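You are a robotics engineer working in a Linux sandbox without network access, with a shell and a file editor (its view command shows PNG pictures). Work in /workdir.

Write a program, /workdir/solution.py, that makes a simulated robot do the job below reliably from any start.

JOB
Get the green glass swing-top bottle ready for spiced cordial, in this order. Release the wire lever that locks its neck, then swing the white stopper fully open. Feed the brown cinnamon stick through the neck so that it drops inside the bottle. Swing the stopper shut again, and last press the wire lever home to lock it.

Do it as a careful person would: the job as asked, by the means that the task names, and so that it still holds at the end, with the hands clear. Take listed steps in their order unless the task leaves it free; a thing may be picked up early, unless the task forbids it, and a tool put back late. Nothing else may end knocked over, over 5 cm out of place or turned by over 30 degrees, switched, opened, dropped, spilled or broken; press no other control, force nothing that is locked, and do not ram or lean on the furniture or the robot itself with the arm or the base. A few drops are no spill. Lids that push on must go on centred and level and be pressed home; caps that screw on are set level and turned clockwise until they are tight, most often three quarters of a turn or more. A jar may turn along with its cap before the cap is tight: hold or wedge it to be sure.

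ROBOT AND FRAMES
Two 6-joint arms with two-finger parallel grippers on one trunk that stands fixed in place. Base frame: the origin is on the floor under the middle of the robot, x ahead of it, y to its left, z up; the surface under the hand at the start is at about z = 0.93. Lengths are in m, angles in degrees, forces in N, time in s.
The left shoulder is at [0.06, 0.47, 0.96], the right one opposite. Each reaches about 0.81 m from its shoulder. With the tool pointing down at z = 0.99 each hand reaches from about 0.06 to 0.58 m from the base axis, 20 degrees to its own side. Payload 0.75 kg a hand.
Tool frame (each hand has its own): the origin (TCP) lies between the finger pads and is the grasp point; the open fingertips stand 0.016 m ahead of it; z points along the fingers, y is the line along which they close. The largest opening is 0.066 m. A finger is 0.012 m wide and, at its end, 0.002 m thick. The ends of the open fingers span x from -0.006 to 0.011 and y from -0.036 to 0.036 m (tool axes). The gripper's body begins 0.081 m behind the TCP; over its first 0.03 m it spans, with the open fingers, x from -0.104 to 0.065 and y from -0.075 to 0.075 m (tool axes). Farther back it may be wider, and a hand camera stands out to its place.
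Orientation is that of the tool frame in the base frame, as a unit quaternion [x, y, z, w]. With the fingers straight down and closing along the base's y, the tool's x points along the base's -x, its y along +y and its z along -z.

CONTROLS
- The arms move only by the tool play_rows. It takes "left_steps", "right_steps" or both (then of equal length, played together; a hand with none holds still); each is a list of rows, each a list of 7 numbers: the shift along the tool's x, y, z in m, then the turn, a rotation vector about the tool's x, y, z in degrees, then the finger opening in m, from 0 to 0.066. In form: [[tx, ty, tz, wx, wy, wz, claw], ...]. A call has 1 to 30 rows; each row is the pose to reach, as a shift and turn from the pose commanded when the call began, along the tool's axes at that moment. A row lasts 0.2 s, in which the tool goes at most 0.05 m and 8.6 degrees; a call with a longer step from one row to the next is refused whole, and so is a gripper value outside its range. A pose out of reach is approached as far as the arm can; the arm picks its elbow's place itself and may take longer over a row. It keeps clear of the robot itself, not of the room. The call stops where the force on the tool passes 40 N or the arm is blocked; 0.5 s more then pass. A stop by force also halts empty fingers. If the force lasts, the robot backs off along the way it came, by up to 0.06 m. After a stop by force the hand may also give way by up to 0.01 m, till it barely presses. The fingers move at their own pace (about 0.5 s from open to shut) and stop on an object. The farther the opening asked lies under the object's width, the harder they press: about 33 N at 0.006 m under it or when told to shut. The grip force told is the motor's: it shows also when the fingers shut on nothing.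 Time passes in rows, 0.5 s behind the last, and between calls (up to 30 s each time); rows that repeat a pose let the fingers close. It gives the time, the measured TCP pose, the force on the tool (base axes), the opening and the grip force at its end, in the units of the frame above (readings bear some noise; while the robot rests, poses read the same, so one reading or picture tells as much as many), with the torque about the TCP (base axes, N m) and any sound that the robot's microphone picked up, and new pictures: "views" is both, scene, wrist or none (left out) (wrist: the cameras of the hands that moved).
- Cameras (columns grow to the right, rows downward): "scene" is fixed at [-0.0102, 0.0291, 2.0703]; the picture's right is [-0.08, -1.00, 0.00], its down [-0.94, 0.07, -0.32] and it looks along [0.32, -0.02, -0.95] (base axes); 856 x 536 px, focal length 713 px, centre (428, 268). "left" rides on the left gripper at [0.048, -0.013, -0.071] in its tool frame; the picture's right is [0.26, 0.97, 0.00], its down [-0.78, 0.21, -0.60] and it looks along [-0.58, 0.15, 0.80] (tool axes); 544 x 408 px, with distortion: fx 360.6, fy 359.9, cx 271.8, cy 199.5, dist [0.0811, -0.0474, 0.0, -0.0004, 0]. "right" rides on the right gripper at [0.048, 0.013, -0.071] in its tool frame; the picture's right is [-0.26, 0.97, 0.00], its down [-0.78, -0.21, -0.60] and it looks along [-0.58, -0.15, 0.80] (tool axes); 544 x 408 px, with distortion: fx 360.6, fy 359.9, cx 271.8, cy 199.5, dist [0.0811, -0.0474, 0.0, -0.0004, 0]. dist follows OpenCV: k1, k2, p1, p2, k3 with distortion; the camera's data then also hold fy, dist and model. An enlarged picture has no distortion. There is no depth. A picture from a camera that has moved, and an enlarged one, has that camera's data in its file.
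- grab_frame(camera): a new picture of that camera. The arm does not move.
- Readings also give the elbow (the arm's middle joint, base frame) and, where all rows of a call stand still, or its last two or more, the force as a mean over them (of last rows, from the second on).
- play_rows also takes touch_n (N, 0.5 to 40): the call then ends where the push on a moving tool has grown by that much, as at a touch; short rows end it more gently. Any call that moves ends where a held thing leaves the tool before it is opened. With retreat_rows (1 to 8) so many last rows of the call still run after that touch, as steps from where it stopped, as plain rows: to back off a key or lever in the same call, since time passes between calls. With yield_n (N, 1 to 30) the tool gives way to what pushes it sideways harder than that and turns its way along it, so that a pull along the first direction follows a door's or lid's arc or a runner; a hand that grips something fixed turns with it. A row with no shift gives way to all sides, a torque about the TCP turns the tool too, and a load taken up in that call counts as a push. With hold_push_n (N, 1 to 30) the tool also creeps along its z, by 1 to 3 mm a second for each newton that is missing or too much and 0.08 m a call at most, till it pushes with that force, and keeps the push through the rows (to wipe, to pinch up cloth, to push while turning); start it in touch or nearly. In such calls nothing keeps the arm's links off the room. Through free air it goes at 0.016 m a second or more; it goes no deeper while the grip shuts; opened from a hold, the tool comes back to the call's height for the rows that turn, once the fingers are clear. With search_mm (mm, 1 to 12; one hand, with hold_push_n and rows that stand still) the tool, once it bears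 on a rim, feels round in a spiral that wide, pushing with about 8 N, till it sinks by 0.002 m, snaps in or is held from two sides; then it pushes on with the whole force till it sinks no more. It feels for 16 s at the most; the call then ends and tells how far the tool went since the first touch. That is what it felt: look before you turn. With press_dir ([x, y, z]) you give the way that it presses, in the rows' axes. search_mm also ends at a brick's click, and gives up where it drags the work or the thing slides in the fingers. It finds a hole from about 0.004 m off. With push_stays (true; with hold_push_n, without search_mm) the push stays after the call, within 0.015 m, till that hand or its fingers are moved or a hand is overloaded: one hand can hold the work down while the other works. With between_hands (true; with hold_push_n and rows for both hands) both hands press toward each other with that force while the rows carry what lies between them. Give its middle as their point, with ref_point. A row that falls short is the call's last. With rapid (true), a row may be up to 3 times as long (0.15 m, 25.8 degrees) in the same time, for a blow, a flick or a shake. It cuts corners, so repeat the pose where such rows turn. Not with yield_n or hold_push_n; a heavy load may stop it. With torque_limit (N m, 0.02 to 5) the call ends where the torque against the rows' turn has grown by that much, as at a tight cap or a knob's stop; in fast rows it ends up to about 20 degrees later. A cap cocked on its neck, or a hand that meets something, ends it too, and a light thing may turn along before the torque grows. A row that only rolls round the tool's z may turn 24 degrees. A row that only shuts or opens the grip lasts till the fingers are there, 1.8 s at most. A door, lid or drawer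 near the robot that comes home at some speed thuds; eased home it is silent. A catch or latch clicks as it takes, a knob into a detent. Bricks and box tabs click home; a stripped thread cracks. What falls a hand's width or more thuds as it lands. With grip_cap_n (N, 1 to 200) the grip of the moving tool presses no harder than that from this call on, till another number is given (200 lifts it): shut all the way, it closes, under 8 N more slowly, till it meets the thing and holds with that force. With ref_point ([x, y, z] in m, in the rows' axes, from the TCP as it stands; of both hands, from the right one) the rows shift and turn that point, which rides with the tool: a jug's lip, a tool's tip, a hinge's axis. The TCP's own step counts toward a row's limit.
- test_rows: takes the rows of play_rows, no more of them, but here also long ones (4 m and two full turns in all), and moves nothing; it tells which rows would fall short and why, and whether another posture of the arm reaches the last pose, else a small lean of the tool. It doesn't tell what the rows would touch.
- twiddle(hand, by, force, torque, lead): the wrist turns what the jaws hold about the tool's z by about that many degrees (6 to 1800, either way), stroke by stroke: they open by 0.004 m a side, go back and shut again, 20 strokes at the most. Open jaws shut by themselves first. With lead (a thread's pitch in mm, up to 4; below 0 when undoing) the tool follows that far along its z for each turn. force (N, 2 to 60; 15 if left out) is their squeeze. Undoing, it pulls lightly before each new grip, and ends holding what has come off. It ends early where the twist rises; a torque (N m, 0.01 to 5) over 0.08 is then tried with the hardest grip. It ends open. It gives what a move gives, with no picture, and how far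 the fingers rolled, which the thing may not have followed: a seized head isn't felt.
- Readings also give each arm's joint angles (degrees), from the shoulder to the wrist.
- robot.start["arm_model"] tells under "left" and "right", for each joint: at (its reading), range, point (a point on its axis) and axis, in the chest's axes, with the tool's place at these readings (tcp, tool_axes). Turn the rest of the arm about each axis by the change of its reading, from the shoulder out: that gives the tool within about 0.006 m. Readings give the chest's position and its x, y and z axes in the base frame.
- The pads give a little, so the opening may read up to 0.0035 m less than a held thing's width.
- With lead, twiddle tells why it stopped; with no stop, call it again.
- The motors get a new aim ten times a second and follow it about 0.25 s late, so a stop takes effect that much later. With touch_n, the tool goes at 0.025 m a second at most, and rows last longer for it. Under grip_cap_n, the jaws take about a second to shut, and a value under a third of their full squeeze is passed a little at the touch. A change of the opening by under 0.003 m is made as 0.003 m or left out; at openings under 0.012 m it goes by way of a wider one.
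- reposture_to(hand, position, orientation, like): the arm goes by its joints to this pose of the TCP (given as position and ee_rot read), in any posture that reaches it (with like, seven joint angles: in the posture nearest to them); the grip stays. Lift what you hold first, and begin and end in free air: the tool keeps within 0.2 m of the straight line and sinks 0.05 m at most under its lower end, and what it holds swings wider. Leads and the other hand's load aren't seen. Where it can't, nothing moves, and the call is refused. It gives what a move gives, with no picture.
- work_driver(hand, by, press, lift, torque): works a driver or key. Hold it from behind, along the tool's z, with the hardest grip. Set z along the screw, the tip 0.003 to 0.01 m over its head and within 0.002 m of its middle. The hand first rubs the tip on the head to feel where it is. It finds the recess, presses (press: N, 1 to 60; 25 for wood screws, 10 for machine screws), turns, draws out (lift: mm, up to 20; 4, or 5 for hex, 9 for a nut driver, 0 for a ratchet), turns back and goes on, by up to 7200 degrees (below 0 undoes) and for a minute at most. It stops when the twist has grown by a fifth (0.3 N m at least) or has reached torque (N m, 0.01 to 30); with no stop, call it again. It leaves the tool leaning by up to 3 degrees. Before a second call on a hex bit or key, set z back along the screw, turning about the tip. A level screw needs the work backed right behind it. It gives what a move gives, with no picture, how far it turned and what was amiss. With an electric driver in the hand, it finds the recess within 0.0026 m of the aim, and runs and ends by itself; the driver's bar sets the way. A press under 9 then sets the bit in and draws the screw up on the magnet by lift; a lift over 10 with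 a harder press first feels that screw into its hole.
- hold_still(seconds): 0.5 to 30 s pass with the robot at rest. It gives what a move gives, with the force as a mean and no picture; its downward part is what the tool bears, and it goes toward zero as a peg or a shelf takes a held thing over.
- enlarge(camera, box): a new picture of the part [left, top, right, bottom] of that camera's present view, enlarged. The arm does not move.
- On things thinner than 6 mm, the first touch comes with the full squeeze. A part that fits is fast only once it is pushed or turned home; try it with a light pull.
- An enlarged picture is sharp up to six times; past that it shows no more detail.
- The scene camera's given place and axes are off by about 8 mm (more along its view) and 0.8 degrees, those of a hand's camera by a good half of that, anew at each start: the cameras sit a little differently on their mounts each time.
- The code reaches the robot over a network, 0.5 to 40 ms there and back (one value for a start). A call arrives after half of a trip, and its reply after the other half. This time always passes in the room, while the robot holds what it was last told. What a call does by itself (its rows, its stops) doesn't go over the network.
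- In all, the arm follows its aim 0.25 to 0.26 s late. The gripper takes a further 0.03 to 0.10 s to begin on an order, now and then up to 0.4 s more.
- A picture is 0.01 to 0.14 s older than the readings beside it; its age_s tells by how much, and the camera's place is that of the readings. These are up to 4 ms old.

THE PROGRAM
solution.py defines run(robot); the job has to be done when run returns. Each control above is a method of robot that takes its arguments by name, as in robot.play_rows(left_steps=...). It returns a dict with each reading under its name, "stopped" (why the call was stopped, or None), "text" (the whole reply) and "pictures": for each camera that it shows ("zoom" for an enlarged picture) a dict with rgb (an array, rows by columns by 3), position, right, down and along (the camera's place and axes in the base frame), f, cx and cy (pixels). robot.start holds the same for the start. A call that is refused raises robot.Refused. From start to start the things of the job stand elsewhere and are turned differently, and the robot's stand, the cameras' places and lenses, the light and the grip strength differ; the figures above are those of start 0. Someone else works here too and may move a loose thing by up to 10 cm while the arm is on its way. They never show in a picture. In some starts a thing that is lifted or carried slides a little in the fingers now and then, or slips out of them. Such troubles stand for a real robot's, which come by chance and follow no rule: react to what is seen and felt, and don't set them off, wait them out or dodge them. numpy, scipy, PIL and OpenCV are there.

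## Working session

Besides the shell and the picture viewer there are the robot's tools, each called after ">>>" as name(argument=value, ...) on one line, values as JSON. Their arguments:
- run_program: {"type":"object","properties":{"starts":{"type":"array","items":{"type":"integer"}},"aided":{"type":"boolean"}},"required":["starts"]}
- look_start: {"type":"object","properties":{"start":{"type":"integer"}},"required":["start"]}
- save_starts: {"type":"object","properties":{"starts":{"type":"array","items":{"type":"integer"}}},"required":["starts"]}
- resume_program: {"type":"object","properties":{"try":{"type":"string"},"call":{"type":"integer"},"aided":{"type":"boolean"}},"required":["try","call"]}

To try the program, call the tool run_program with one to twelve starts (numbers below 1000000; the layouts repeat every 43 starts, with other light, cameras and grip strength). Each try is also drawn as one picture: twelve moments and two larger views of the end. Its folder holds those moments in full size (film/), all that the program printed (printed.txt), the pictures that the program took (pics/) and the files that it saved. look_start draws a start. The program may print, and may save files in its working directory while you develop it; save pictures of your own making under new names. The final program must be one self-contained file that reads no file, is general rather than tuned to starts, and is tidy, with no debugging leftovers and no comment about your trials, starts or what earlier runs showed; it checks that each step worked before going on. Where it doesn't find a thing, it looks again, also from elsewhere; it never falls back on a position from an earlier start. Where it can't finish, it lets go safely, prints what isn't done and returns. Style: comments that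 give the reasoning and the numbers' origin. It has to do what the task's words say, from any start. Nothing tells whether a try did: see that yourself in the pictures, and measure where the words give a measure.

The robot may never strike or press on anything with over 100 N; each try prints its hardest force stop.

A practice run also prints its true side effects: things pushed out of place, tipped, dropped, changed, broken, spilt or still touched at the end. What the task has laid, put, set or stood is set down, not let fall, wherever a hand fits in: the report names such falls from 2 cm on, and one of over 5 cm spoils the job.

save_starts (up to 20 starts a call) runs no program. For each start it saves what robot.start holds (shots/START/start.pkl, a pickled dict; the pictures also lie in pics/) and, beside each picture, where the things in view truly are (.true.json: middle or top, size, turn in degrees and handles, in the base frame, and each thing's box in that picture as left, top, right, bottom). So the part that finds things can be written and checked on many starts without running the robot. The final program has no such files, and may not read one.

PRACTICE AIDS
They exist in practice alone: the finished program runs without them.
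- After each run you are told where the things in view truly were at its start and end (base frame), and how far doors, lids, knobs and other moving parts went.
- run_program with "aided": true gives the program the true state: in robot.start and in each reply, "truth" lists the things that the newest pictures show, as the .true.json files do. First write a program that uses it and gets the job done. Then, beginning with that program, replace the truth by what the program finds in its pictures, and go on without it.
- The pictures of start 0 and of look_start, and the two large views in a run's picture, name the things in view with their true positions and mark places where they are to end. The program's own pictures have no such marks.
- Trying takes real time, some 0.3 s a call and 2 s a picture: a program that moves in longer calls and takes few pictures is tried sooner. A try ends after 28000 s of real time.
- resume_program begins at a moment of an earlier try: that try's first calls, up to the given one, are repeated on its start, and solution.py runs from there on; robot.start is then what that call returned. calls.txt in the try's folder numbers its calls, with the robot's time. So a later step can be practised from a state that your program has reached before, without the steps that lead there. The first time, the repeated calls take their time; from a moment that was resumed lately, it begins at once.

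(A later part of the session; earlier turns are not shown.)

View /workdir/tmp/a.png

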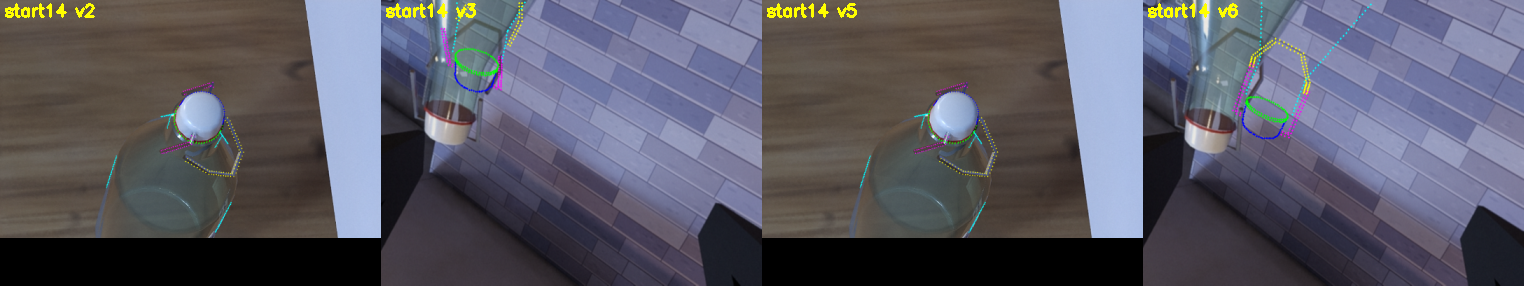

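```bash
cd /workdir && wc -l src/*.py && cat src/6_job.py
```

```text
  235 src/1_base.py
  287 src/2_bottle.py
   68 src/3_search.py
  275 src/4_arm.py
  247 src/5_poses.py
  616 src/6_job.py
 1728 total
# ---------------------------------------------------------------- the job

# True fits score 0.4 to 0.7; a wrong place scores under 0.25 as a bottle, wood grain up to 0.45 as a stick.
BOTTLE_FIT, FOUND_FIT, STICK_FIT, HELD_FIT = 0.3, 0.35, 0.5, 0.4
# Enough to clear the counter in spite of the arm's errors, and too little to topple if it slips.
LIFT = 18 * MM
# The jaws' full squeeze carries the bottle; about a third of it does for the cap and the brittle stick.
FULL_GRIP, LIGHT_GRIP = 200, 14
STICK_GAP = 5 * MM, 13 * MM
# The stick is let go once it is this far into the mouth.
FED_DEPTH = 8 * MM
# Guesses for a stopper that may be anywhere in its swing; a fit finds it from 13 degrees off.
STOPPER_SWING = np.linspace(0, STOPPER_OPEN, 6)
# The lever's angle is seen to about 4 degrees.
LEVER_AJAR = 7.0
ATTEMPTS = 6


class Job:
    def __init__(self, robot):
        self.robot = robot
        self.left, self.right = Hand(robot, "left"), Hand(robot, "right")
        self.scene = View(robot.start["pictures"]["scene"])
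        self.edge = counter_edge(self.scene)
        self.bottle = self.stick = None     # as last seen by any camera
        self.stood = None                   # the hand that first took hold of the bottle, and where it saw it
        self.holder = None                  # the hand whose jaws are shut on the bottle
        self.lifted = None                  # while the bottle is off the counter: the holder as it was before
        self.held = None                    # the stick in the right tool's axes, while it is held
        self.picked = None                  # the right arm's joint angles as it took the stick

    # ------------------------------------------------------------ finding things

    def scene_overview(self):
        """A picture of the counter, and a way to enlarge parts of it."""
        return (View(self.robot.grab_frame(camera="scene")["pictures"]["scene"]),
                lambda point, half: View(enlarge(self.robot, "scene", self.scene, point, half)))

    def overviews(self, bend):
        """The scene camera's overview; then, as the wall cupboard may hide things from it, those of the free hands.

        They look out from their home postures, which pass above the bottle, with the wrist at that bend."""
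        yield self.scene_overview()
        for hand in (self.right, self.left):
            if hand is not self.holder:
                self.withdraw(hand)
                for waist in (45, 15):
                    hand.glide(np.r_[waist, hand.home[1:5], bend, hand.home[6]])
                    yield hand.view_of(hand.grab()), hand.look
                hand.glide(hand.home)

    def find_bottle(self):
        last = self.bottle or Bottle(BEST_PLACE, np.eye(3))
        unlocked = last.lever > LEVER_AJAR
        # Open, the bottle shows no white cap; then, or if no white spot is it, the counter is searched patch by patch.
        patches = sorted((np.array([x, y, MOUTH_Z]) for x in (0.38, 0.52, 0.66) for y in (-0.12, 0.02, 0.16)),
                         key=lambda place: flat_distance(place, last.origin))
        for view, zoom in self.overviews(80):
            spots = bottle_candidates(view) if last.stopper < 30 else []
            searches = [(spot, last.stopper, [0.025]) for spot in spots]
            searches += [(patch, last.stopper, [0.1, 0.025]) for patch in patches]
            if self.bottle:
                # Most likely it stands where it stood, though an unlocked stopper may have been nudged.
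                stoppers = [last.stopper, *STOPPER_SWING] if unlocked else [last.stopper]
                searches = [(last.origin, stopper, [0.05, 0.025]) for stopper in stoppers] + searches
            for place, stopper, reaches in searches:
                if not view.shows(view.project(place[None]))[0]:
                    continue
                for reach in reaches:
                    guess, swings = Bottle(place, last.axes, (last.lever, stopper)), (1.0, 10.0 if unlocked else 1.0)
                    bottle = fit_bottle(zoom(place, 0.035 + reach), guess, reach, 1.5, swings, any_facing=True)
                    place = bottle.origin
                if bottle.score > FOUND_FIT and abs(place[2] - MOUTH_Z) < 0.045:
                    angles = last.lever, np.clip(bottle.stopper, 0, STOPPER_OPEN * unlocked)
                    self.bottle = Bottle(np.r_[place[:2], MOUTH_Z], turn(UP, bottle.facing), angles)
                    return
        raise Trouble("the bottle was not found")

    def stick_in(self, view, zoom):
        """The stick lying on the counter in this picture, or None."""
        for guess in stick_candidates(view):
            close = zoom(guess.origin, 0.06)
            stick = fit_stick(close, guess, 0.012)
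            if stick.score > STICK_FIT and not (self.bottle and flat_distance(stick.origin, self.bottle.origin) < 0.03):
                return Stick(close.on_plane(stick.origin, guess.origin, UP), turn(UP, stick.facing))
        return None

    def find_stick(self):
        self.stick = next(filter(None, (self.stick_in(*overview) for overview in self.overviews(105))), None)
        if self.stick is None:
            raise Trouble("the cinnamon stick was not found")

    def sight(self, hand, reach=0.012, doubt=None, any_facing=False):
        """Fit the bottle anew in this hand's camera; doubt names a hinge that may be anywhere in its swing.

        The bottle is upright, so its seeming lean shows how the hand droops."""
        origin, axes, (lever, stopper) = hand.bottle.origin, hand.bottle.axes, self.bottle.angles
        view = hand.look(origin - axes[:, 2] * 18 * MM, 0.05 + 0.5 * reach)
        if self.held and hand is self.right:
            view.hide(hand.point(self.held.at(np.sign(Stick.corners) * STICK_HALF)))
        angles, swings = {None: ([(lever, stopper)], (1.0, 1.0)),
                          "lever": ([(a, stopper) for a in (0, 20, 40, LEVER_OPEN)], (8.0, 1.0)),
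                          "stopper": ([(lever, a) for a in STOPPER_SWING], (3.0, 10.0))}[doubt]
        # Only a first look, after the arm has changed its posture, finds it much more out of true than the last.
        lean = 4.0 if reach > 0.035 else 2.0
        bottle = best_fit([fit_bottle(view, Bottle(origin, axes, a), reach, lean, swings, any_facing) for a in angles], hand.bottle)
        if bottle.score < BOTTLE_FIT or np.linalg.norm(bottle.origin - origin) > reach + 0.012:
            raise Trouble("the bottle was not seen where it should be")
        fix = onto(bottle.axes[:, 2], UP)
        hand.droop, bottle = fix @ hand.droop, bottle.moved(spin=fix, about=hand.p)
        bottle.angles = np.clip(bottle.angles if doubt else self.bottle.angles, 0, (LEVER_OPEN, STOPPER_OPEN))
        self.bottle = hand.bottle = bottle
        return bottle

    def sight_stick(self, guess, reach):
        stick = fit_stick(self.right.look(guess.origin, 0.045 + reach), guess, reach)
        if stick.score < STICK_FIT:
            raise Trouble("the stick was not seen where it should be")
        return stick

    def in_hand(self):
        """The held stick where the right hand reckons it to be."""
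        if not STICK_GAP[0] < self.right.gap < STICK_GAP[1]:
            raise Trouble("the stick is not in the fingers")
        return HeldStick(self.right.point(self.held.origin), self.right.axes @ self.held.axes)

    def sight_held(self):
        """See with the hand's camera whether the stick has swung about the pinch or slid along itself."""
        hand, guess = self.right, self.in_hand()
        view, pinch, across = hand.look(guess.origin, 0.06), hand.point(PINCH), hand.axes[:, 1]
        swings = [guess.moved(spin=turn(across, swing), about=pinch) for swing in range(-48, 49, 12)]
        stick = best_fit([fit_stick(view, swing, 0.02) for swing in swings], guess)
        if stick.score < STICK_FIT:
            raise Trouble("the stick was not seen in the fingers")
        # From here a swing is seen to some 5 degrees only, and a small one is more likely none.
        if stick.axes[:, 0] @ guess.axes[:, 0] < np.cos(np.radians(10)):
            guess = guess.moved(spin=onto(guess.axes[:, 0], stick.axes[:, 0]), about=pinch)
        end = STICK_END if view.shows(view.project(stick.at([STICK_END])))[0] else -STICK_END
        slide = (view.on_plane(stick.at(end), guess.origin, guess.axes[:, 2]) - guess.at(end)) @ guess.axes[:, 0]
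        self.held = HeldStick((guess.at([slide, 0, 0]) - hand.p) @ hand.axes * [1, 0, 1], hand.axes.T @ guess.axes)

    def sight_from_above(self):
        """Over the mouth, the hand's camera has lost sight of it; but the scene camera shows it and the stick.

        That one is unsure of their heights, which the hand knows. Where either is hidden, the reckoning stands."""
        hand, guess = self.right, self.in_hand()
        view = View(enlarge(self.robot, "scene", self.scene, (guess.origin + hand.bottle.origin) / 2, 0.07))
        bottle = fit_bottle(view, hand.bottle, 0.05, 1.5, (1.0, 1.0))
        view.position = view.position + hand.bottle.origin - bottle.origin
        stick = fit_stick(view, guess, 0.015)
        error = guess.at(STICK_END) - view.on_plane(stick.at(STICK_END), guess.at(STICK_END), UP)
        # Across the fingers the hand's camera was good to 4 mm, and only a clear fit may say otherwise.
        if bottle.score > BOTTLE_FIT and stick.score > (HELD_FIT if abs(error @ hand.axes[:, 1]) < 5 * MM else 0.6):
            hand.bottle = hand.bottle.moved(error)

    def stick_behind_glass(self):
        """Whether the green glass tints the stick's end: that gives 0.34 and more here, bare cinnamon under 0.1."""
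        stick = self.in_hand()
        view = self.right.look(stick.origin, 0.06)
        rgb = blur(view.rgb, 2)
        green = np.log((rgb[..., 1] + 3) / (rgb[..., 0] + 3))
        end, far = (view.project(stick.at(STICK_END - np.outer(np.linspace(*span, 9), [MM, 0, 0])))
                    for span in ((1.5, 8), (45, 65)))
        end, far = (sample(green, uv)[view.shows(uv)] for uv in (end, far))
        return len(end) > 0 and len(far) > 0 and np.median(end) - np.median(far) > 0.2

    def stick_end(self):
        """The held stick's leading end, from the middle of the mouth."""
        return self.in_hand().at(STICK_END) - self.right.bottle.origin

    # ------------------------------------------------------------ moving the bottle
< truncated lines 210-336 >
...roke(hand, np.interp(spin, span, here[::-1]), place, np.clip(spin, *span))
        raise Trouble("the bottle did not come to stand as wanted")

    def steady(self, anew=False):
        """Have the left hand hold the bottle, stood where the right one can work on it."""
        if self.holder and not anew:
            return
        left = self.left
        if self.stick is None:
            self.find_stick()
        stand = work_stand(left, self.right, self.stick, stand_places(self.edge))
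        if self.come_near() is self.right:
            self.bring(self.right, stand, stand.origin)
            self.come_near(left)
        self.bring(left, stand, stand.origin)
        self.take_hold(left, left.bottle.facing + HOLD_SIDE)
        left.rest()
        self.right.bottle = left.bottle

    # ------------------------------------------------------------ lever and stopper

    def approach(self, pose, doubt):
        """Bring the right hand to 2 cm from pose(bottle, back), looking at the bottle on the way."""
        hand = self.right
        if hand.q[5] > 0:
            # The two arms' ideas of one place differ by up to 4 cm.
            hand.travel(standoff(hand, pose, 0.11), WRIST_UP)
            self.sight(hand, 0.05, doubt)
        hand.settle(standoff(hand, pose, 0.06), 3 * MM)
        self.sight(hand, 0.025, doubt)
        hand.settle(pose(hand.bottle, 0.022))
        self.sight(hand, 0.015)

    def release_lever(self):
        self.steady()
        hand = self.right
        self.approach(lambda bottle, back: lever_pose(hand, bottle, *LEVER_LIFT[0], back), "lever")
        bottle = hand.bottle
        hand.settle(lever_pose(hand, bottle, *LEVER_LIFT[0]), step=0.006)
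        hand.follow([lever_pose(hand, bottle, *point) for point in LEVER_LIFT[1:]], step=0.003, free=False)
        hand.follow([lever_pose(hand, bottle, *LEVER_LIFT[-2], back) for back in (0.0, 0.035)], step=0.008)
        if self.sight(hand, doubt="lever").lever < LEVER_OPEN - 5:
            raise Trouble("the lever did not come up")

    def swing_stopper(self, target):
        """Pinch the cap and roll it about its hinge, 5 degrees past the stop for the arm's softness."""
        def room(angle):
            # Open, the cap lies close by the neck: one finger has to go in between them.
            return 0.032 if angle > 60 else 0.044

        def pose(bottle, back):
            return stopper_pose(hand, bottle, self.bottle.stopper, stopper_side(hand, bottle), back)

        self.steady()
        hand = self.right
        self.approach(pose, "stopper")
        bottle, side, way = hand.bottle, stopper_side(hand, hand.bottle), 1 if target else -1
        if abs(bottle.stopper - target) < 4:
            return
        hand.set_gap(room(bottle.stopper))
        hand.settle(pose(bottle, 0.0), step=0.006)
        hand.set_gap(0.0, grip_cap_n=LIGHT_GRIP)
        if abs(hand.gap - 0.022) > 0.005:
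            raise Trouble("the fingers did not get the stopper")
        # The last 20 degrees go slowly, to ease it onto its stop.
        angles = np.r_[np.arange(bottle.stopper, target - 20 * way, 5 * way), target + way * np.arange(-20, 5, 2)]
        hand.follow([stopper_pose(hand, bottle, a, side) for a in angles if (a - bottle.stopper) * way > 0], swing=6, free=False)
        self.bottle.angles[1] = target
        hand.set_gap(room(target))
        hand.move(pose(bottle, 0.035), step=0.008)
        hand.move(standoff(hand, pose, 0.06), gap=FULL_GAP)
        if abs(self.sight(hand, 0.02, "stopper").stopper - target) > 6:
            raise Trouble("the stopper did not go all the way")
        self.bottle.angles[1] = target

    def open_stopper(self):
        self.swing_stopper(STOPPER_OPEN)

    def shut_stopper(self):
        self.swing_stopper(0.0)

    def lock_lever(self):
        self.steady()
        hand, above = self.right, LEVER_OPEN + 14
        # It comes from a little below, or the lower finger would hide the cap from the camera.
        self.approach(lambda bottle, back: press_pose(hand, bottle, above, 0.4 * max(back - 0.022, 0), back), "lever")
        bottle = hand.bottle
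        hand.settle(press_pose(hand, bottle, above), step=0.006)
        hand.sounds.clear()
        hand.follow([press_pose(hand, bottle, a) for a in np.arange(above - 4, -1, -5)], step=0.003, free=False)
        for down in np.arange(2, 16, 3) * MM:
            clicked = "click" in " ".join(hand.sounds)
            hand.move(press_pose(hand, bottle, 0, down), step=0.002, free=False)
            if clicked:
                break
        # Outward and back, not up: the finger may have slid off the bar and be below it.
        hand.shift(bottle.axes[:, 0] * 0.01 - hand.axes[:, 2] * 0.03, step=0.008)
        hand.move(press_pose(hand, bottle, 15, back=0.04))
        if self.sight(hand, doubt="lever").lever > LEVER_AJAR:
            raise Trouble("the lever did not lock")
        self.bottle.angles[0] = 0.0

    # ------------------------------------------------------------ the stick

    def reach_stick(self):
        """Find the stick and set the right hand's fingertips down at it; gives the pick that this was for."""
        hand = self.right
        self.withdraw(hand)
        self.find_stick()
        pick = best_pick(hand, stick_choices(hand, self.stick), self.left.bottle, 0.02)
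        if pick is None:
            self.steady(anew=True)
            pick = best_pick(hand, stick_choices(hand, self.stick), self.left.bottle, 0.01)
        if pick is None:
            raise Trouble("there is no room to pick up the stick")
        _, led, tilt, lean, how = pick
        stick = led if how != "rake" else self.stick
        offset, spin = led.origin - stick.origin, turn(UP, led.facing - stick.facing)
        hand.travel(pick_pose(hand, led, tilt, lean, 0.07), WRIST_DOWN)
        stick = self.sight_stick(stick, 0.04)
        hand.settle(pick_pose(hand, stick.moved(offset, spin), tilt, lean, 0.025), 2 * MM)
        stick = self.sight_stick(stick, 0.012)
        p, R = pick_pose(hand, stick.moved(offset, spin), tilt, lean)
        # Half open, a leaning hand's lower finger meets the counter hardly before the other.
        hand.settle((p + UP * 0.018, R), gap=0.026 if how == "lift" else 0.036)
        hand.land(0.045)
        # The stick lies level, so its seeming slope is a tilt of the hand that the readings miss.
        return pick._replace(tilt=tilt - rise(stick.axes[:, 0]))

    def pick_stick(self):
        """Take the stick; one that lies too far away for that is first drawn nearer over the counter."""
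        hand = self.right
        for _ in range(3):
            pick = self.reach_stick()
            if pick.how != "rake":
                hand.set_gap(0.0, grip_cap_n=LIGHT_GRIP)
            if pick.how == "lift":
                self.held, self.picked = as_picked(pick.tilt), hand.q
                hand.move(self.over_stick(), step=0.01)
                self.in_hand()
                return
            hand.rest()
            way = level(heading(hand.shoulder - hand.p)) * 0.1 - UP * 2 * MM
            way[0] = max(way[0], self.edge + EDGE_MARGIN - self.stick.origin[0])
            hand.shift(way, step=0.008)
            hand.set_gap(0.036)
            hand.shift(UP * 0.04, step=0.01)
        raise Trouble("the stick could not be drawn within reach")

    def over_stick(self):
        """Clear of the counter where the stick was picked, and drawn in a little, as the arm may be at full stretch."""
        p, R = self.right.pose_at(self.picked)
        return p + UP * 0.02 - R[:, 2] * 0.04 + unit(self.right.shoulder - p) * 0.02, R

    def lay_stick(self):
        """Take the stick back to where it lay."""
        hand = self.right
        if flat_distance(hand.p, self.bottle.origin) < 0.06:
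            hand.shift(UP * 0.03, step=0.006)
        self.back_off(hand, 0.16)
        hand.glide(hand.solve(self.over_stick(), self.picked), arch=0.04)
        p, R = hand.pose_at(self.picked)
        hand.settle((p + UP * 0.025, R), 3 * MM)
        hand.land(0.05)
        hand.rest()

    def feed_depth(self):
        """How deep the stick can go in while it is held, if it sits in the fingers well enough for that."""
        pitch = self.held.axes[2, 0]
        # The fingers, thicker farther back, stay 2 mm off the lip; more is needed if they point upward.
        depth = stick_out(self.held) - 10 * MM + 14 * MM * min(pitch, 0)
        if depth < FED_DEPTH + MM or not -0.4 < pitch < 0.6:
            raise Trouble("the stick sits badly in the fingers")
        return min(depth, FED_DEPTH + 4 * MM)

    def enter_mouth(self, pose, back):
        """Centre the stick's end just over the mouth, or so far back from there, and lower it; gives whether it went in."""
        hand = self.right
        for look in range(4):
            hand.settle(pose(stick_out(self.held) + (6 if look else 12) * MM, back), step=0.004)
            if look < 2:
                self.sight_held()
            self.sight_from_above()
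            depth = self.feed_depth()
            # The bore leaves the stick 5 mm a side.
            if look and flat_distance(self.stick_end() + hand.axes[:, 2] * back, 0) < 2.5 * MM:
                break
        for _ in range(2):
            if hand.lower(self.stick_end()[2] + depth):
                break
            attempt(self.robot, lambda: self.sight(hand))
            if self.stick_end()[2] < -FED_DEPTH:
                return flat_distance(self.stick_end(), 0) < 12 * MM and self.stick_behind_glass()
        return False

    def feed_stick(self):
        if self.picked is not None:
            # A go that failed may have nudged the stopper.
            self.open_stopper()
        self.steady()
        self.pick_stick()
        hand = self.right
        side = feed_side(hand, hand.bottle, self.held) or FEED_SIDE - 10

        def pose(height, back=0.0, aside=0.0):
            return feed_pose(hand, hand.bottle, self.held, side, height, back, aside)

        # The hand turns level well away from the bottle, and all the way over the counter. On its way in it
        # keeps the mouth in the strip of its picture that neither the fingers nor the stick hide.
        ways_in = np.array([[-36, 160, 32], [-8, 80, 24], [4, 45, 14]]) * MM
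        q = hand.posture(pose(*ways_in[0]), WRIST_DOWN, FULL_REACH)
        if q is None:
            raise Trouble("the stick cannot be brought upright to the mouth")
        hand.glide(q, arch=0.04)
        for way_in, reach in zip(ways_in, (0.05, 0.02, 0.012)):
            hand.settle(pose(*way_in), 2 * MM)
            self.sight(hand, reach)
        self.sight_held()
        self.feed_depth()
        hand.follow([pose(stick_out(self.held) + 14 * MM, back) for back in (0.045, 0.0)], step=0.012)
        # Should it land on the lip, the aim is most likely off along the fingers. Much farther in lies the bail.
        for back in np.array([0, -5, 5, 0, 10]) * MM:
            if self.enter_mouth(pose, back):
                break
            hand.shift(UP * (14 * MM - self.stick_end()[2]), step=0.005)
        else:
            raise Trouble("the stick did not go into the mouth")
        hand.sounds.clear()
        # Opened no wider than this, the fingers keep clear of the bail.
        hand.set_gap(0.017)
        self.held = None
        hand.shift(UP * 0.015 - hand.axes[:, 2] * 0.04, step=0.01)
        landed = "thud" in " ".join(hand.sounds)
        self.withdraw(hand)
        astray = self.stick_in(*self.scene_overview())
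        if not landed or astray and flat_distance(astray.origin, self.bottle.origin) > 0.06:
            raise Trouble("the stick did not drop into the bottle")

    # ------------------------------------------------------------ finishing and recovering

    def back_off(self, hand, distance):
        """Straight back from the bottle, if the hand is nearer to it than that."""
        short = distance - flat_distance(hand.p, self.bottle.origin) if self.bottle else 0.0
        if short > 0:
            hand.shift(UP * 0.01 - hand.axes[:, 2] * short, step=0.012)

    def withdraw(self, hand):
        """Home, out of the scene camera's way."""
        self.back_off(hand, 0.11)
        if hand.aim_gap < FULL_GAP and not (self.held and hand is self.right):
            hand.set_gap(FULL_GAP)
        hand.go_home()

    def put_back(self):
        """Stand the bottle as it stood, with the hand that took it: the other's readings are off differently."""
        hand, stood = self.stood
        if self.bottle.lever > LEVER_AJAR:
            self.lock_lever()
        self.come_near(hand)
        # Half of the 5 cm and 30 degrees allowed; each stroke more would be another chance to slip.
        self.bring(hand, stood, stand_places(self.edge)[0], within=(0.025, 15))
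        if self.sight(hand, doubt="lever").lever > LEVER_AJAR:
            raise Trouble("the lever has come open again")
        self.withdraw(hand)

    def clear_right(self):
        hand = self.right
        if self.held and STICK_GAP[0] < hand.gap < STICK_GAP[1]:
            self.lay_stick()
        self.held = None
        if hand.gap < 0.03:
            hand.set_gap(0.032)
        if hand.p[2] < COUNTER_Z + 0.05:
            hand.shift(UP * 0.02 - hand.axes[:, 2] * 0.04)
        self.withdraw(hand)

    def release_bottle(self):
        try:
            if self.lifted:
                self.set_down()
        finally:
            self.lifted = None
            self.let_go()

    def recover(self, thoroughly):
        """Get the right hand clear while the left one still steadies the bottle; then, if need be, that one too."""
        if self.lifted or self.holder is self.right:
            attempt(self.robot, self.release_bottle)
        attempt(self.robot, self.clear_right)
        if thoroughly or self.holder is None:
            attempt(self.robot, self.release_bottle)
            attempt(self.robot, lambda: self.withdraw(self.left))


def attempt(robot, action):
    """Do it; gives what went wrong, or None."""
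    try:
        action()
    except (Trouble, robot.Refused) as trouble:
        return str(trouble)
    return None


def run(robot):
    job = Job(robot)
    steps = [("release the wire lever", job.release_lever), ("swing the stopper open", job.open_stopper),
             ("drop the cinnamon stick into the bottle", job.feed_stick), ("swing the stopper shut", job.shut_stopper),
             ("press the wire lever home", job.lock_lever), ("put the bottle back", job.put_back)]
    for number, (name, step) in enumerate(steps):
        for failures in range(ATTEMPTS):
            trouble = attempt(robot, step)
            if trouble is None:
                break
            print(f"Could not {name}: {trouble}.")
            job.recover(thoroughly=failures % 2 == 1)
        else:
            print("Not done: " + "; ".join(name for name, _ in steps[number:]) + ".")
            return
    print("Done.")
```

```bash
cd /workdir && sed -n 158,295p src/6_job.py
```

```text
        stick = self.in_hand()
        view = self.right.look(stick.origin, 0.06)
        rgb = blur(view.rgb, 2)
        green = np.log((rgb[..., 1] + 3) / (rgb[..., 0] + 3))
        end, far = (view.project(stick.at(STICK_END - np.outer(np.linspace(*span, 9), [MM, 0, 0])))
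                    for span in ((1.5, 8), (45, 65)))
        end, far = (sample(green, uv)[view.shows(uv)] for uv in (end, far))
        return len(end) > 0 and len(far) > 0 and np.median(end) - np.median(far) > 0.2

    def stick_end(self):
        """The held stick's leading end, from the middle of the mouth."""
        return self.in_hand().at(STICK_END) - self.right.bottle.origin

    # ------------------------------------------------------------ moving the bottle

    def carrier(self, place):
        """The left hand moves the bottle, unless it is nearer to the right one and a strain (0.68 m) for the left."""
        left, right = (flat_distance(place, hand.shoulder) for hand in (self.left, self.right))
        return self.right if left > max(right, 0.68) else self.left

    def come_near(self, hand=None):
        """Have a hand open before the bottle with a fresh sight of it, and the other out of its way."""
        if self.holder is not None and hand in (None, self.holder):
            hand = self.holder
            self.withdraw(self.right)
            self.let_go()
            self.sight(hand)
            return hand
        self.withdraw(self.right)
        self.let_go()
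        self.withdraw(self.left)
        self.find_bottle()
        for idle in (self.right, self.left):
            self.withdraw(idle)
        hand = hand or self.carrier(self.bottle.origin)
        hand.bottle = self.bottle
        hand.travel(hold_standoff(hand, self.bottle.origin), WRIST_UP)
        self.sight(hand, 0.05, any_facing=True)
        return hand

    def take_hold(self, hand, azimuth):
        def distance():
            return flat_distance(hand.point(HOLD_POINT), hand.bottle.origin)

        def step_to(back, toward):
            expected = hand.bottle.origin
            hand.settle(hold_pose(hand, expected, toward, back), MM + 0.03 * back, step=0.01)
            if flat_distance(self.sight(hand, 0.012 + 0.2 * back).origin, expected) > 0.01 + 0.3 * back:
                raise Trouble("the bottle has been moved")

        # In short steps with a look after each: a push of 4 cm rocks a bottle that has
        # been moved meanwhile, but it takes nearly 6 cm at this height to topple it.
        now = heading(hand.axes[:, 2])
        while distance() > 0.09:
            step_to(max(distance() - 0.035, 0.07), now)
        if abs(azimuth - now) > 8:
            # Over a wide swivel the arm's error changes by more than the jaws clear the glass.
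            hand.follow([hold_pose(hand, hand.bottle.origin, toward, 0.07)
                         for toward in np.linspace(now, azimuth, int(abs(azimuth - now) / 5) + 2)], step=0.012, swing=6)
            self.sight(hand, 0.03)
        if distance() > 0.05:
            step_to(0.038, azimuth)
        # The open jaws clear the glass by 6 mm a side; shut off-centre they would tilt the bottle.
        for _ in range(3):
            step_to(0.0, azimuth)
            if np.linalg.norm(hand.point(HOLD_POINT) + UP * HOLD_DEPTH - hand.bottle.origin) < 3 * MM:
                break
        self.holder, self.stood = hand, self.stood or (hand, hand.bottle)
        hand.set_gap(0.0, grip_cap_n=FULL_GRIP)
        if abs(hand.gap - HOLD_GAP) > 7 * MM:
            self.let_go()
            raise Trouble("the jaws did not shut on the bottle's shoulder")

    def let_go(self):
        if self.holder:
            self.holder.set_gap(FULL_GAP)
            self.holder = None

    def carry(self, hand, grip, place, spin):
        """Take the held bottle just off the counter to place, turned by spin; or as far as it stays put in the jaws.

        If it slides down, its base drags and it leans. One leg of the way leans it by 10 degrees; 18 would topple it."""
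        start, self.lifted = hand.bottle.origin + UP * LIFT, copy.copy(hand)
        way = np.r_[(place - start)[:2], 0.0]

        def pose(t):
            return hold_pose(hand, start + way * t + UP * self.slid(), grip + spin * t)

        def too_low():
            return pose(0)[0][2] - hand.p[2]

        # The shoulder joint sticks until the command leads it by some 2 degrees, which takes a few goes.
        for _ in range(6):
            if too_low() > 4 * MM and hand.gap > LEAST_HOLD_GAP:
                hand.move(pose(0), step=0.005)
        for t in np.linspace(0, 1, int(max(abs(spin) / 24, np.linalg.norm(way) / 0.024)) + 2)[1:]:
            if too_low() > LIFT / 2 or hand.gap < LEAST_HOLD_GAP:
                break
            hand.move(pose(t), step=0.012, swing=4)

    def slid(self):
        """How far the bottle has slid down in the jaws since it was lifted."""
        return (self.lifted.gap - self.holder.gap) / TAPER

    def set_down(self):
        hand, before = self.holder, self.lifted
        hand.land(LIFT + 0.04)
        hand.sag = before.sag
        hand.rest()
        shift = hand.point(HOLD_POINT) - before.point(HOLD_POINT) - UP * self.slid()
        hand.bottle = hand.bottle.moved(shift, turn(UP, heading(hand.axes[:, 2]) - heading(before.axes[:, 2])))
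        self.lifted = None
        self.let_go()

    def stroke(self, hand, grip, place, spin):
        """Take the bottle at the heading grip, carry it, set it down however far that went, and see where it stands."""
        self.take_hold(hand, grip)
        attempt(self.robot, lambda: self.carry(hand, grip, place, spin))
        self.set_down()
        self.sight(hand, 0.03)

    def bring(self, hand, goal, turning_place, within=(0.018, 7)):
        """Stand the bottle as goal stands, within that distance and angle.

        What one stroke cannot turn is turned at turning_place first."""
        for _ in range(10):
            origin, spin = hand.bottle.origin, wrap(goal.facing - hand.bottle.facing)
            if flat_distance(origin, goal.origin) < within[0] and abs(spin) < within[1]:
                return
            place, (here, there, midway) = goal.origin, (hold_range(hand, p) for p in (origin, goal.origin, turning_place))
            if here is None or there is None:
                raise Trouble("the bottle is out of reach")
            if not there[0] - here[1] - 4 < spin < there[1] - here[0] + 4:
                # Go the way round that suits two strokes better, and share the turn between them.
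                least, most = midway[0] - here[1] + there[0] - midway[1], midway[1] - here[0] + there[1] - midway[0]
                spin = min(spin, spin - 360 * np.sign(spin), key=lambda s: abs(2 * s - least - most))
                spin = np.interp(spin, (least, most), (midway[0] - here[1], midway[1] - here[0]))
                place, there = turning_place, midway
```

```bash
cd /workdir && cat src/4_arm.py
```

```text
# ---------------------------------------------------------------- arms

# Degrees by which each joint, shoulder to wrist, trails its command through friction and hangs
# below it through weight (measured by reversing each joint). SAG is only the first guess.
FRICTION = np.array([0.1, 0.75, 0.0, 0.33, 0.12, 0.15, 0.1])
SAG = np.array([0.0, 0.5, 0.0, 0.1, 0.0, -0.2, 0.0])
# Upper arm and forearm span 0.606 m. Near that, joint friction reads as over 40 N and stops a call.
EASY_REACH, FULL_REACH = 0.56, 0.59
# With the bottle's weight on the arm, that happens from 0.545 m on.
LADEN_REACH = 0.53
WRIST_DOWN, WRIST_UP = 1, -1


def between(pose, other, step, swing):
    """Evenly spaced poses after pose up to other, at most step (m) and swing (degrees) apart."""
    (p0, R0), (p1, R1) = pose, other
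    spin = Rotation.from_matrix(R0.T @ R1).as_rotvec(degrees=True)
    count = int(np.ceil(max(np.linalg.norm(p1 - p0) / step, np.linalg.norm(spin) / swing, 1e-6)))
    return [(p0 + (p1 - p0) * t, R0 @ turn(spin, t)) for t in np.arange(1, count + 1) / count]


class Arm:
    """One arm's kinematics, and moves that make up for its soft joints. A pose is (position, axes)."""

    def __init__(self, robot, name):
        self.robot, self.name = robot, name
        self.inward = 1 if name == "right" else -1
        model, chest = robot.start["arm_model"][name], np.array(robot.start["chest position"])
        self.at, self.limits = np.array(model["at"]), np.array(model["range"])
        self.pivots, self.spindles = chest + model["point"], np.array(model["axis"])
        self.tcp = chest + model["tcp"]
        self.tcp_axes = Rotation.from_matrix(np.transpose(model["tool_axes"])).as_matrix()
        self.shoulder, elbow, wrist = self.pivots[[1, 3, 5]]
        self.upper, self.fore, self.tool_length = elbow - self.shoulder, wrist - elbow, np.linalg.norm(self.tcp - wrist)
        self.sag, self.way, self.sounds = SAG, np.zeros(7), []
        self.read(robot.start)
        self.home = self.goal = self.q
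        self.aim, self.aim_gap = (self.p, self.R), FULL_GAP

    def read(self, reply):
        self.p = np.array(reply[self.name + "_position"])
        self.R = Rotation.from_quat(reply[self.name + "_ee_rot"]).as_matrix()
        self.gap = reply[self.name + "_finger_gap"]
        # The joints are told to 0.1 degrees only; the pose pins them down more finely.
        self.q = self.solve((self.p, self.R), np.array(reply[self.name + "_joint angles"]))
        self.sounds.append(str(reply.get("heard", "")))

    def stretch(self, pose):
        """From the shoulder to the wrist."""
        return pose[0] - pose[1][:, 2] * self.tool_length - self.shoulder

    def posture(self, pose, bend, reach=EASY_REACH):
        """Elbow-up joint angles for a pose with the wrist bent that way, or None if it is not well in reach."""
        a, b, wrist = np.linalg.norm(self.upper), np.linalg.norm(self.fore), self.stretch(pose)
        d = np.linalg.norm(wrist)
        if not 0.15 < d < reach:
            return None
        upper = rise(wrist) + np.degrees(np.arccos((a * a + d * d - b * b) / (2 * a * d)))
        fore = rise(wrist) - np.degrees(np.arccos((b * b + d * d - a * a) / (2 * b * d)))
        hand = (turn(UP, heading(wrist)) @ turn([0, -1, 0], fore)).T @ pose[1] @ turn([0, -1, 0], 90)
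        twist, roll = np.degrees([np.arctan2(bend * hand[1, 0], -bend * hand[2, 0]),
                                  np.arctan2(bend * hand[0, 1], bend * hand[0, 2])])
        upper_at, fore_at = (np.degrees(np.arctan2(v[2], v[0])) for v in (self.upper, self.fore))
        q = np.array([self.inward * heading(wrist), self.at[1] + upper_at - upper, 0.0,
                      self.at[3] + upper - fore - upper_at + fore_at, self.inward * twist,
                      bend * np.degrees(np.arccos(np.clip(hand[0, 0], -1, 1))), self.inward * roll])
        return q if self.allows(q, 8.0 if reach <= EASY_REACH else 1.0) else None

    def allows(self, q, margin):
        """Whether every joint keeps that far from its stops (the third one is fixed)."""
        return bool(np.delete((q > self.limits[:, 0] + margin) & (q < self.limits[:, 1] - margin), 2).all())

    def chain(self, q):
        """The tool's pose at these joint angles, and its Jacobian (m and degrees, per degree)."""
        R, shift, pivots, spindles = np.eye(3), np.zeros(3), [], []
        for pivot, spindle, change in zip(self.pivots, self.spindles, q - self.at):
            pivots.append(R @ pivot + shift)
            spindles.append(R @ spindle)
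            R = R @ turn(spindle, change)
            shift = pivots[-1] - R @ pivot
        p = R @ self.tcp + shift
        return (p, R @ self.tcp_axes), np.vstack([np.radians(np.cross(spindles, p - pivots)).T, np.transpose(spindles)])

    def pose_at(self, q):
        return self.chain(q)[0]

    def solve(self, pose, q):
        """The joint angles for a pose that lie next to q, by Newton steps (3 mm count as a degree)."""
        weight = np.repeat([300.0, 1.0], 3)
        for _ in range(12):
            (p, R), jacobian = self.chain(q)
            miss = np.r_[pose[0] - p, Rotation.from_matrix(pose[1] @ R.T).as_rotvec(degrees=True)]
            step = np.linalg.lstsq(jacobian * weight[:, None], miss * weight, rcond=1e-3)[0]
            q = q + step * min(1.0, 20.0 / (np.abs(step).max() + 1e-9))
            if np.abs(step).max() < 0.01:
                break
        return q

    def reached(self, aim, reply):
        """Take in the reply to a move toward aim. On a stop, the robot drops its command to where the arm is."""
        self.read(reply)
        self.aim = aim
        if reply["stopped"]:
            self.aim, self.goal, self.sag, self.way = (self.p, self.R), self.q, SAG, np.zeros(7)
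            raise Trouble(f"the {self.name} arm was stopped: {reply['stopped']}")

    def play(self, poses, gap, **options):
        """Command these poses, in rows and calls no longer than the robot takes."""
        poses = [pose for a, b in zip([self.aim] + poses, poses) for pose in between(a, b, 0.045, 8.0)]
        for first in range(0, len(poses), 30):
            (p0, R0), part = self.aim, poses[first:first + 30]
            rows = [[*R0.T @ (p - p0), *Rotation.from_matrix(R0.T @ R).as_rotvec(degrees=True), gap] for p, R in part]
            reply = self.robot.play_rows(**{self.name + "_steps": np.array(rows).tolist()}, **options)
            self.aim_gap = gap
            self.reached(part[-1], reply)

    def follow(self, waypoints, step=0.025, swing=5.0, gap=None, free=True):
        """Go through these poses, each joint commanded ahead by its friction and above its sag.

        A free move starts where the arm is and learns the sag from where it ends. A move in
        contact goes on from the last goal, so that its push builds up, and learns nothing."""
        q = turning_point = self.q if free else self.goal
        way, commands = self.way, []
        for a, b in zip([self.pose_at(q)] + waypoints, waypoints):
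            for pose in between(a, b, step, swing):
                q = self.solve(pose, q)
                if np.linalg.norm(self.stretch(pose)) > FULL_REACH + 0.01 or not self.allows(q, 0.5):
                    raise Trouble(f"the {self.name} arm cannot reach that far")
                moved = np.abs(q - turning_point) > 0.05
                way, turning_point = np.where(moved, np.sign(q - turning_point), way), np.where(moved, q, turning_point)
                commands.append(self.pose_at(q - self.sag + way * FRICTION))
        self.goal, self.way = q, way
        self.play(commands + commands[-1:], self.aim_gap if gap is None else gap)
        if free:
            self.sag = self.sag + 0.8 * np.clip(self.q - self.goal, -1, 1)

    def move(self, pose, **options):
        self.follow([pose], **options)

    def settle(self, pose, within=1.2 * MM, **options):
        """Move, then correct until the readings are on the pose."""
        for _ in range(4):
            self.move(pose, **options)
            if np.linalg.norm(pose[0] - self.p) < within:
                break

    def shift(self, by, **options):
        self.move((self.p + by, self.pose_at(self.goal)[1]), **options)

    def lower(self, limit):
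        """Go down by that much at most; gives whether the tool stalled on something, which it then presses.

        Friction swamps the force reading, but the joints tell: they lag up to 6 mm by themselves
        and about 5 mm more for each 3 N."""
        p, R = self.pose_at(self.goal)
        for count, depth in enumerate(np.r_[np.arange(10 * MM, limit, 5 * MM), limit]):
            before = self.p[2]
            self.move((p - UP * depth, R), step=4 * MM, free=False)
            # All of the first step may go into overcoming the joints' friction.
            if count and self.p[2] - (p[2] - depth) > 8 * MM and before - self.p[2] < 2 * MM:
                return True
        return False

    def land(self, limit):
        if not self.lower(limit):
            raise Trouble("the counter was not felt")

    def rest(self):
        """Command the arm to where it is: under a command that leads, the joints would slowly creep."""
        self.goal, self.way = self.q, np.zeros(7)
        self.play([self.pose_at(self.q - self.sag)] * 2, self.aim_gap)

    def set_gap(self, gap, **options):
        self.play([self.aim] * 3, gap, **options)

    def glide(self, q, arch=0.0):
        """Go by the joints, 3.5 degrees a row at the arm and 7 at the wrist, higher by arch in the middle."""
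        count = int(np.max(np.abs(q - self.q) / np.repeat([3.5, 7.0], [4, 3]))) + 1
        way = [(t, *self.pose_at(self.q + (q - self.q) * t)) for t in np.arange(1, count + 1) / count]
        self.follow([(p + UP * arch * np.sin(np.pi * t), R) for t, p, R in way], step=0.04, swing=8.0)

    def tucked(self, bend):
        """A posture drawn back over the counter's edge, clear of the wall cupboard and the things below it."""
        wrist = self.shoulder + level(20 * self.inward) * 0.25 + UP * 0.29
        R = tool_axes(20 * self.inward, 90) if bend == WRIST_DOWN else tool_axes(60 * self.inward, 0)
        return self.posture((wrist + R[:, 2] * self.tool_length, R), bend)

    def tuck(self, bend):
        self.glide(self.tucked(np.sign(self.q[5])))
        if self.q[5] * bend < 0:
            self.turn_wrist_over(bend)

    def turn_wrist_over(self, bend):
        """Rows cannot take the wrist through straight, so the arm goes from tuck to tuck by its joints."""
        q = self.tucked(bend)
        p, R = self.pose_at(q - SAG)
        for _ in range(3):
            try:
                reply = self.robot.reposture_to(hand=self.name, position=p.tolist(), like=q.tolist(),
                                                orientation=Rotation.from_matrix(R).as_quat().tolist())
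            except self.robot.Refused:
                # It may find no way from one posture and yet find one from the next.
                self.shift(UP * 0.02)
                continue
            self.goal, self.sag = q, SAG
            self.reached((p, R), reply)
            break
        if self.q[5] * bend < 0:
            raise Trouble(f"the {self.name} wrist did not turn over")

    def travel(self, pose, bend):
        q = self.posture(pose, bend, FULL_REACH)
        if q is None:
            raise Trouble(f"the {self.name} arm cannot reach that far")
        self.tuck(bend)
        self.glide(q)
        self.settle(pose, 3 * MM)

    def go_home(self):
        if np.abs(self.q - self.home).max() > 5:
            self.tuck(WRIST_DOWN)
            self.glide(self.home)


class Hand(Arm):
    """An arm with its camera.

    The readings are off by some millimetres and degrees, differently for each arm and posture. So each
    hand keeps its own idea of where the bottle is, and of how its tool droops from the reading."""

    def __init__(self, robot, name):
        super().__init__(robot, name)
        self.droop, self.bottle = np.eye(3), None
        self.lens, self.mount = robot.start["pictures"][name], nominal_mount(self.inward)
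        self.calibrated = False
        self.calibrate(self.lens)

    @property
    def axes(self):
        return self.droop @ self.R

    def point(self, on):
        return self.p + np.asarray(on) @ self.axes.T

    def pose_for(self, point, R, on=TIP):
        """The reading at which the tool's point `on` is at point, with the tool's true axes R."""
        return point - R @ on, self.droop.T @ R

    def calibrate(self, pic):
        mount, share = fit_mount(pic, self.inward)
        if share > 0.7:
            self.mount, self.calibrated = mount, True

    def grab(self):
        return self.robot.grab_frame(camera=self.name)["pictures"][self.name]

    def view_of(self, pic):
        view = View(pic, self.point(self.mount[0]), self.axes @ self.mount[1])
        for side in (-1, 1):
            view.hide(self.point((FINGER_BODY + [0, self.gap / 2, 0]) * [1, side, 1]))
        return view

    def look(self, point, half):
        return self.view_of(enlarge(self.robot, self.name, self.view_of(self.lens), point, half))

    def tuck(self, bend):
        super().tuck(bend)
        if not self.calibrated and self.gap > FULL_GAP - MM:
            self.calibrate(self.grab())

    def turn_wrist_over(self, bend):
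        super().turn_wrist_over(bend)
        self.droop = np.eye(3)
```

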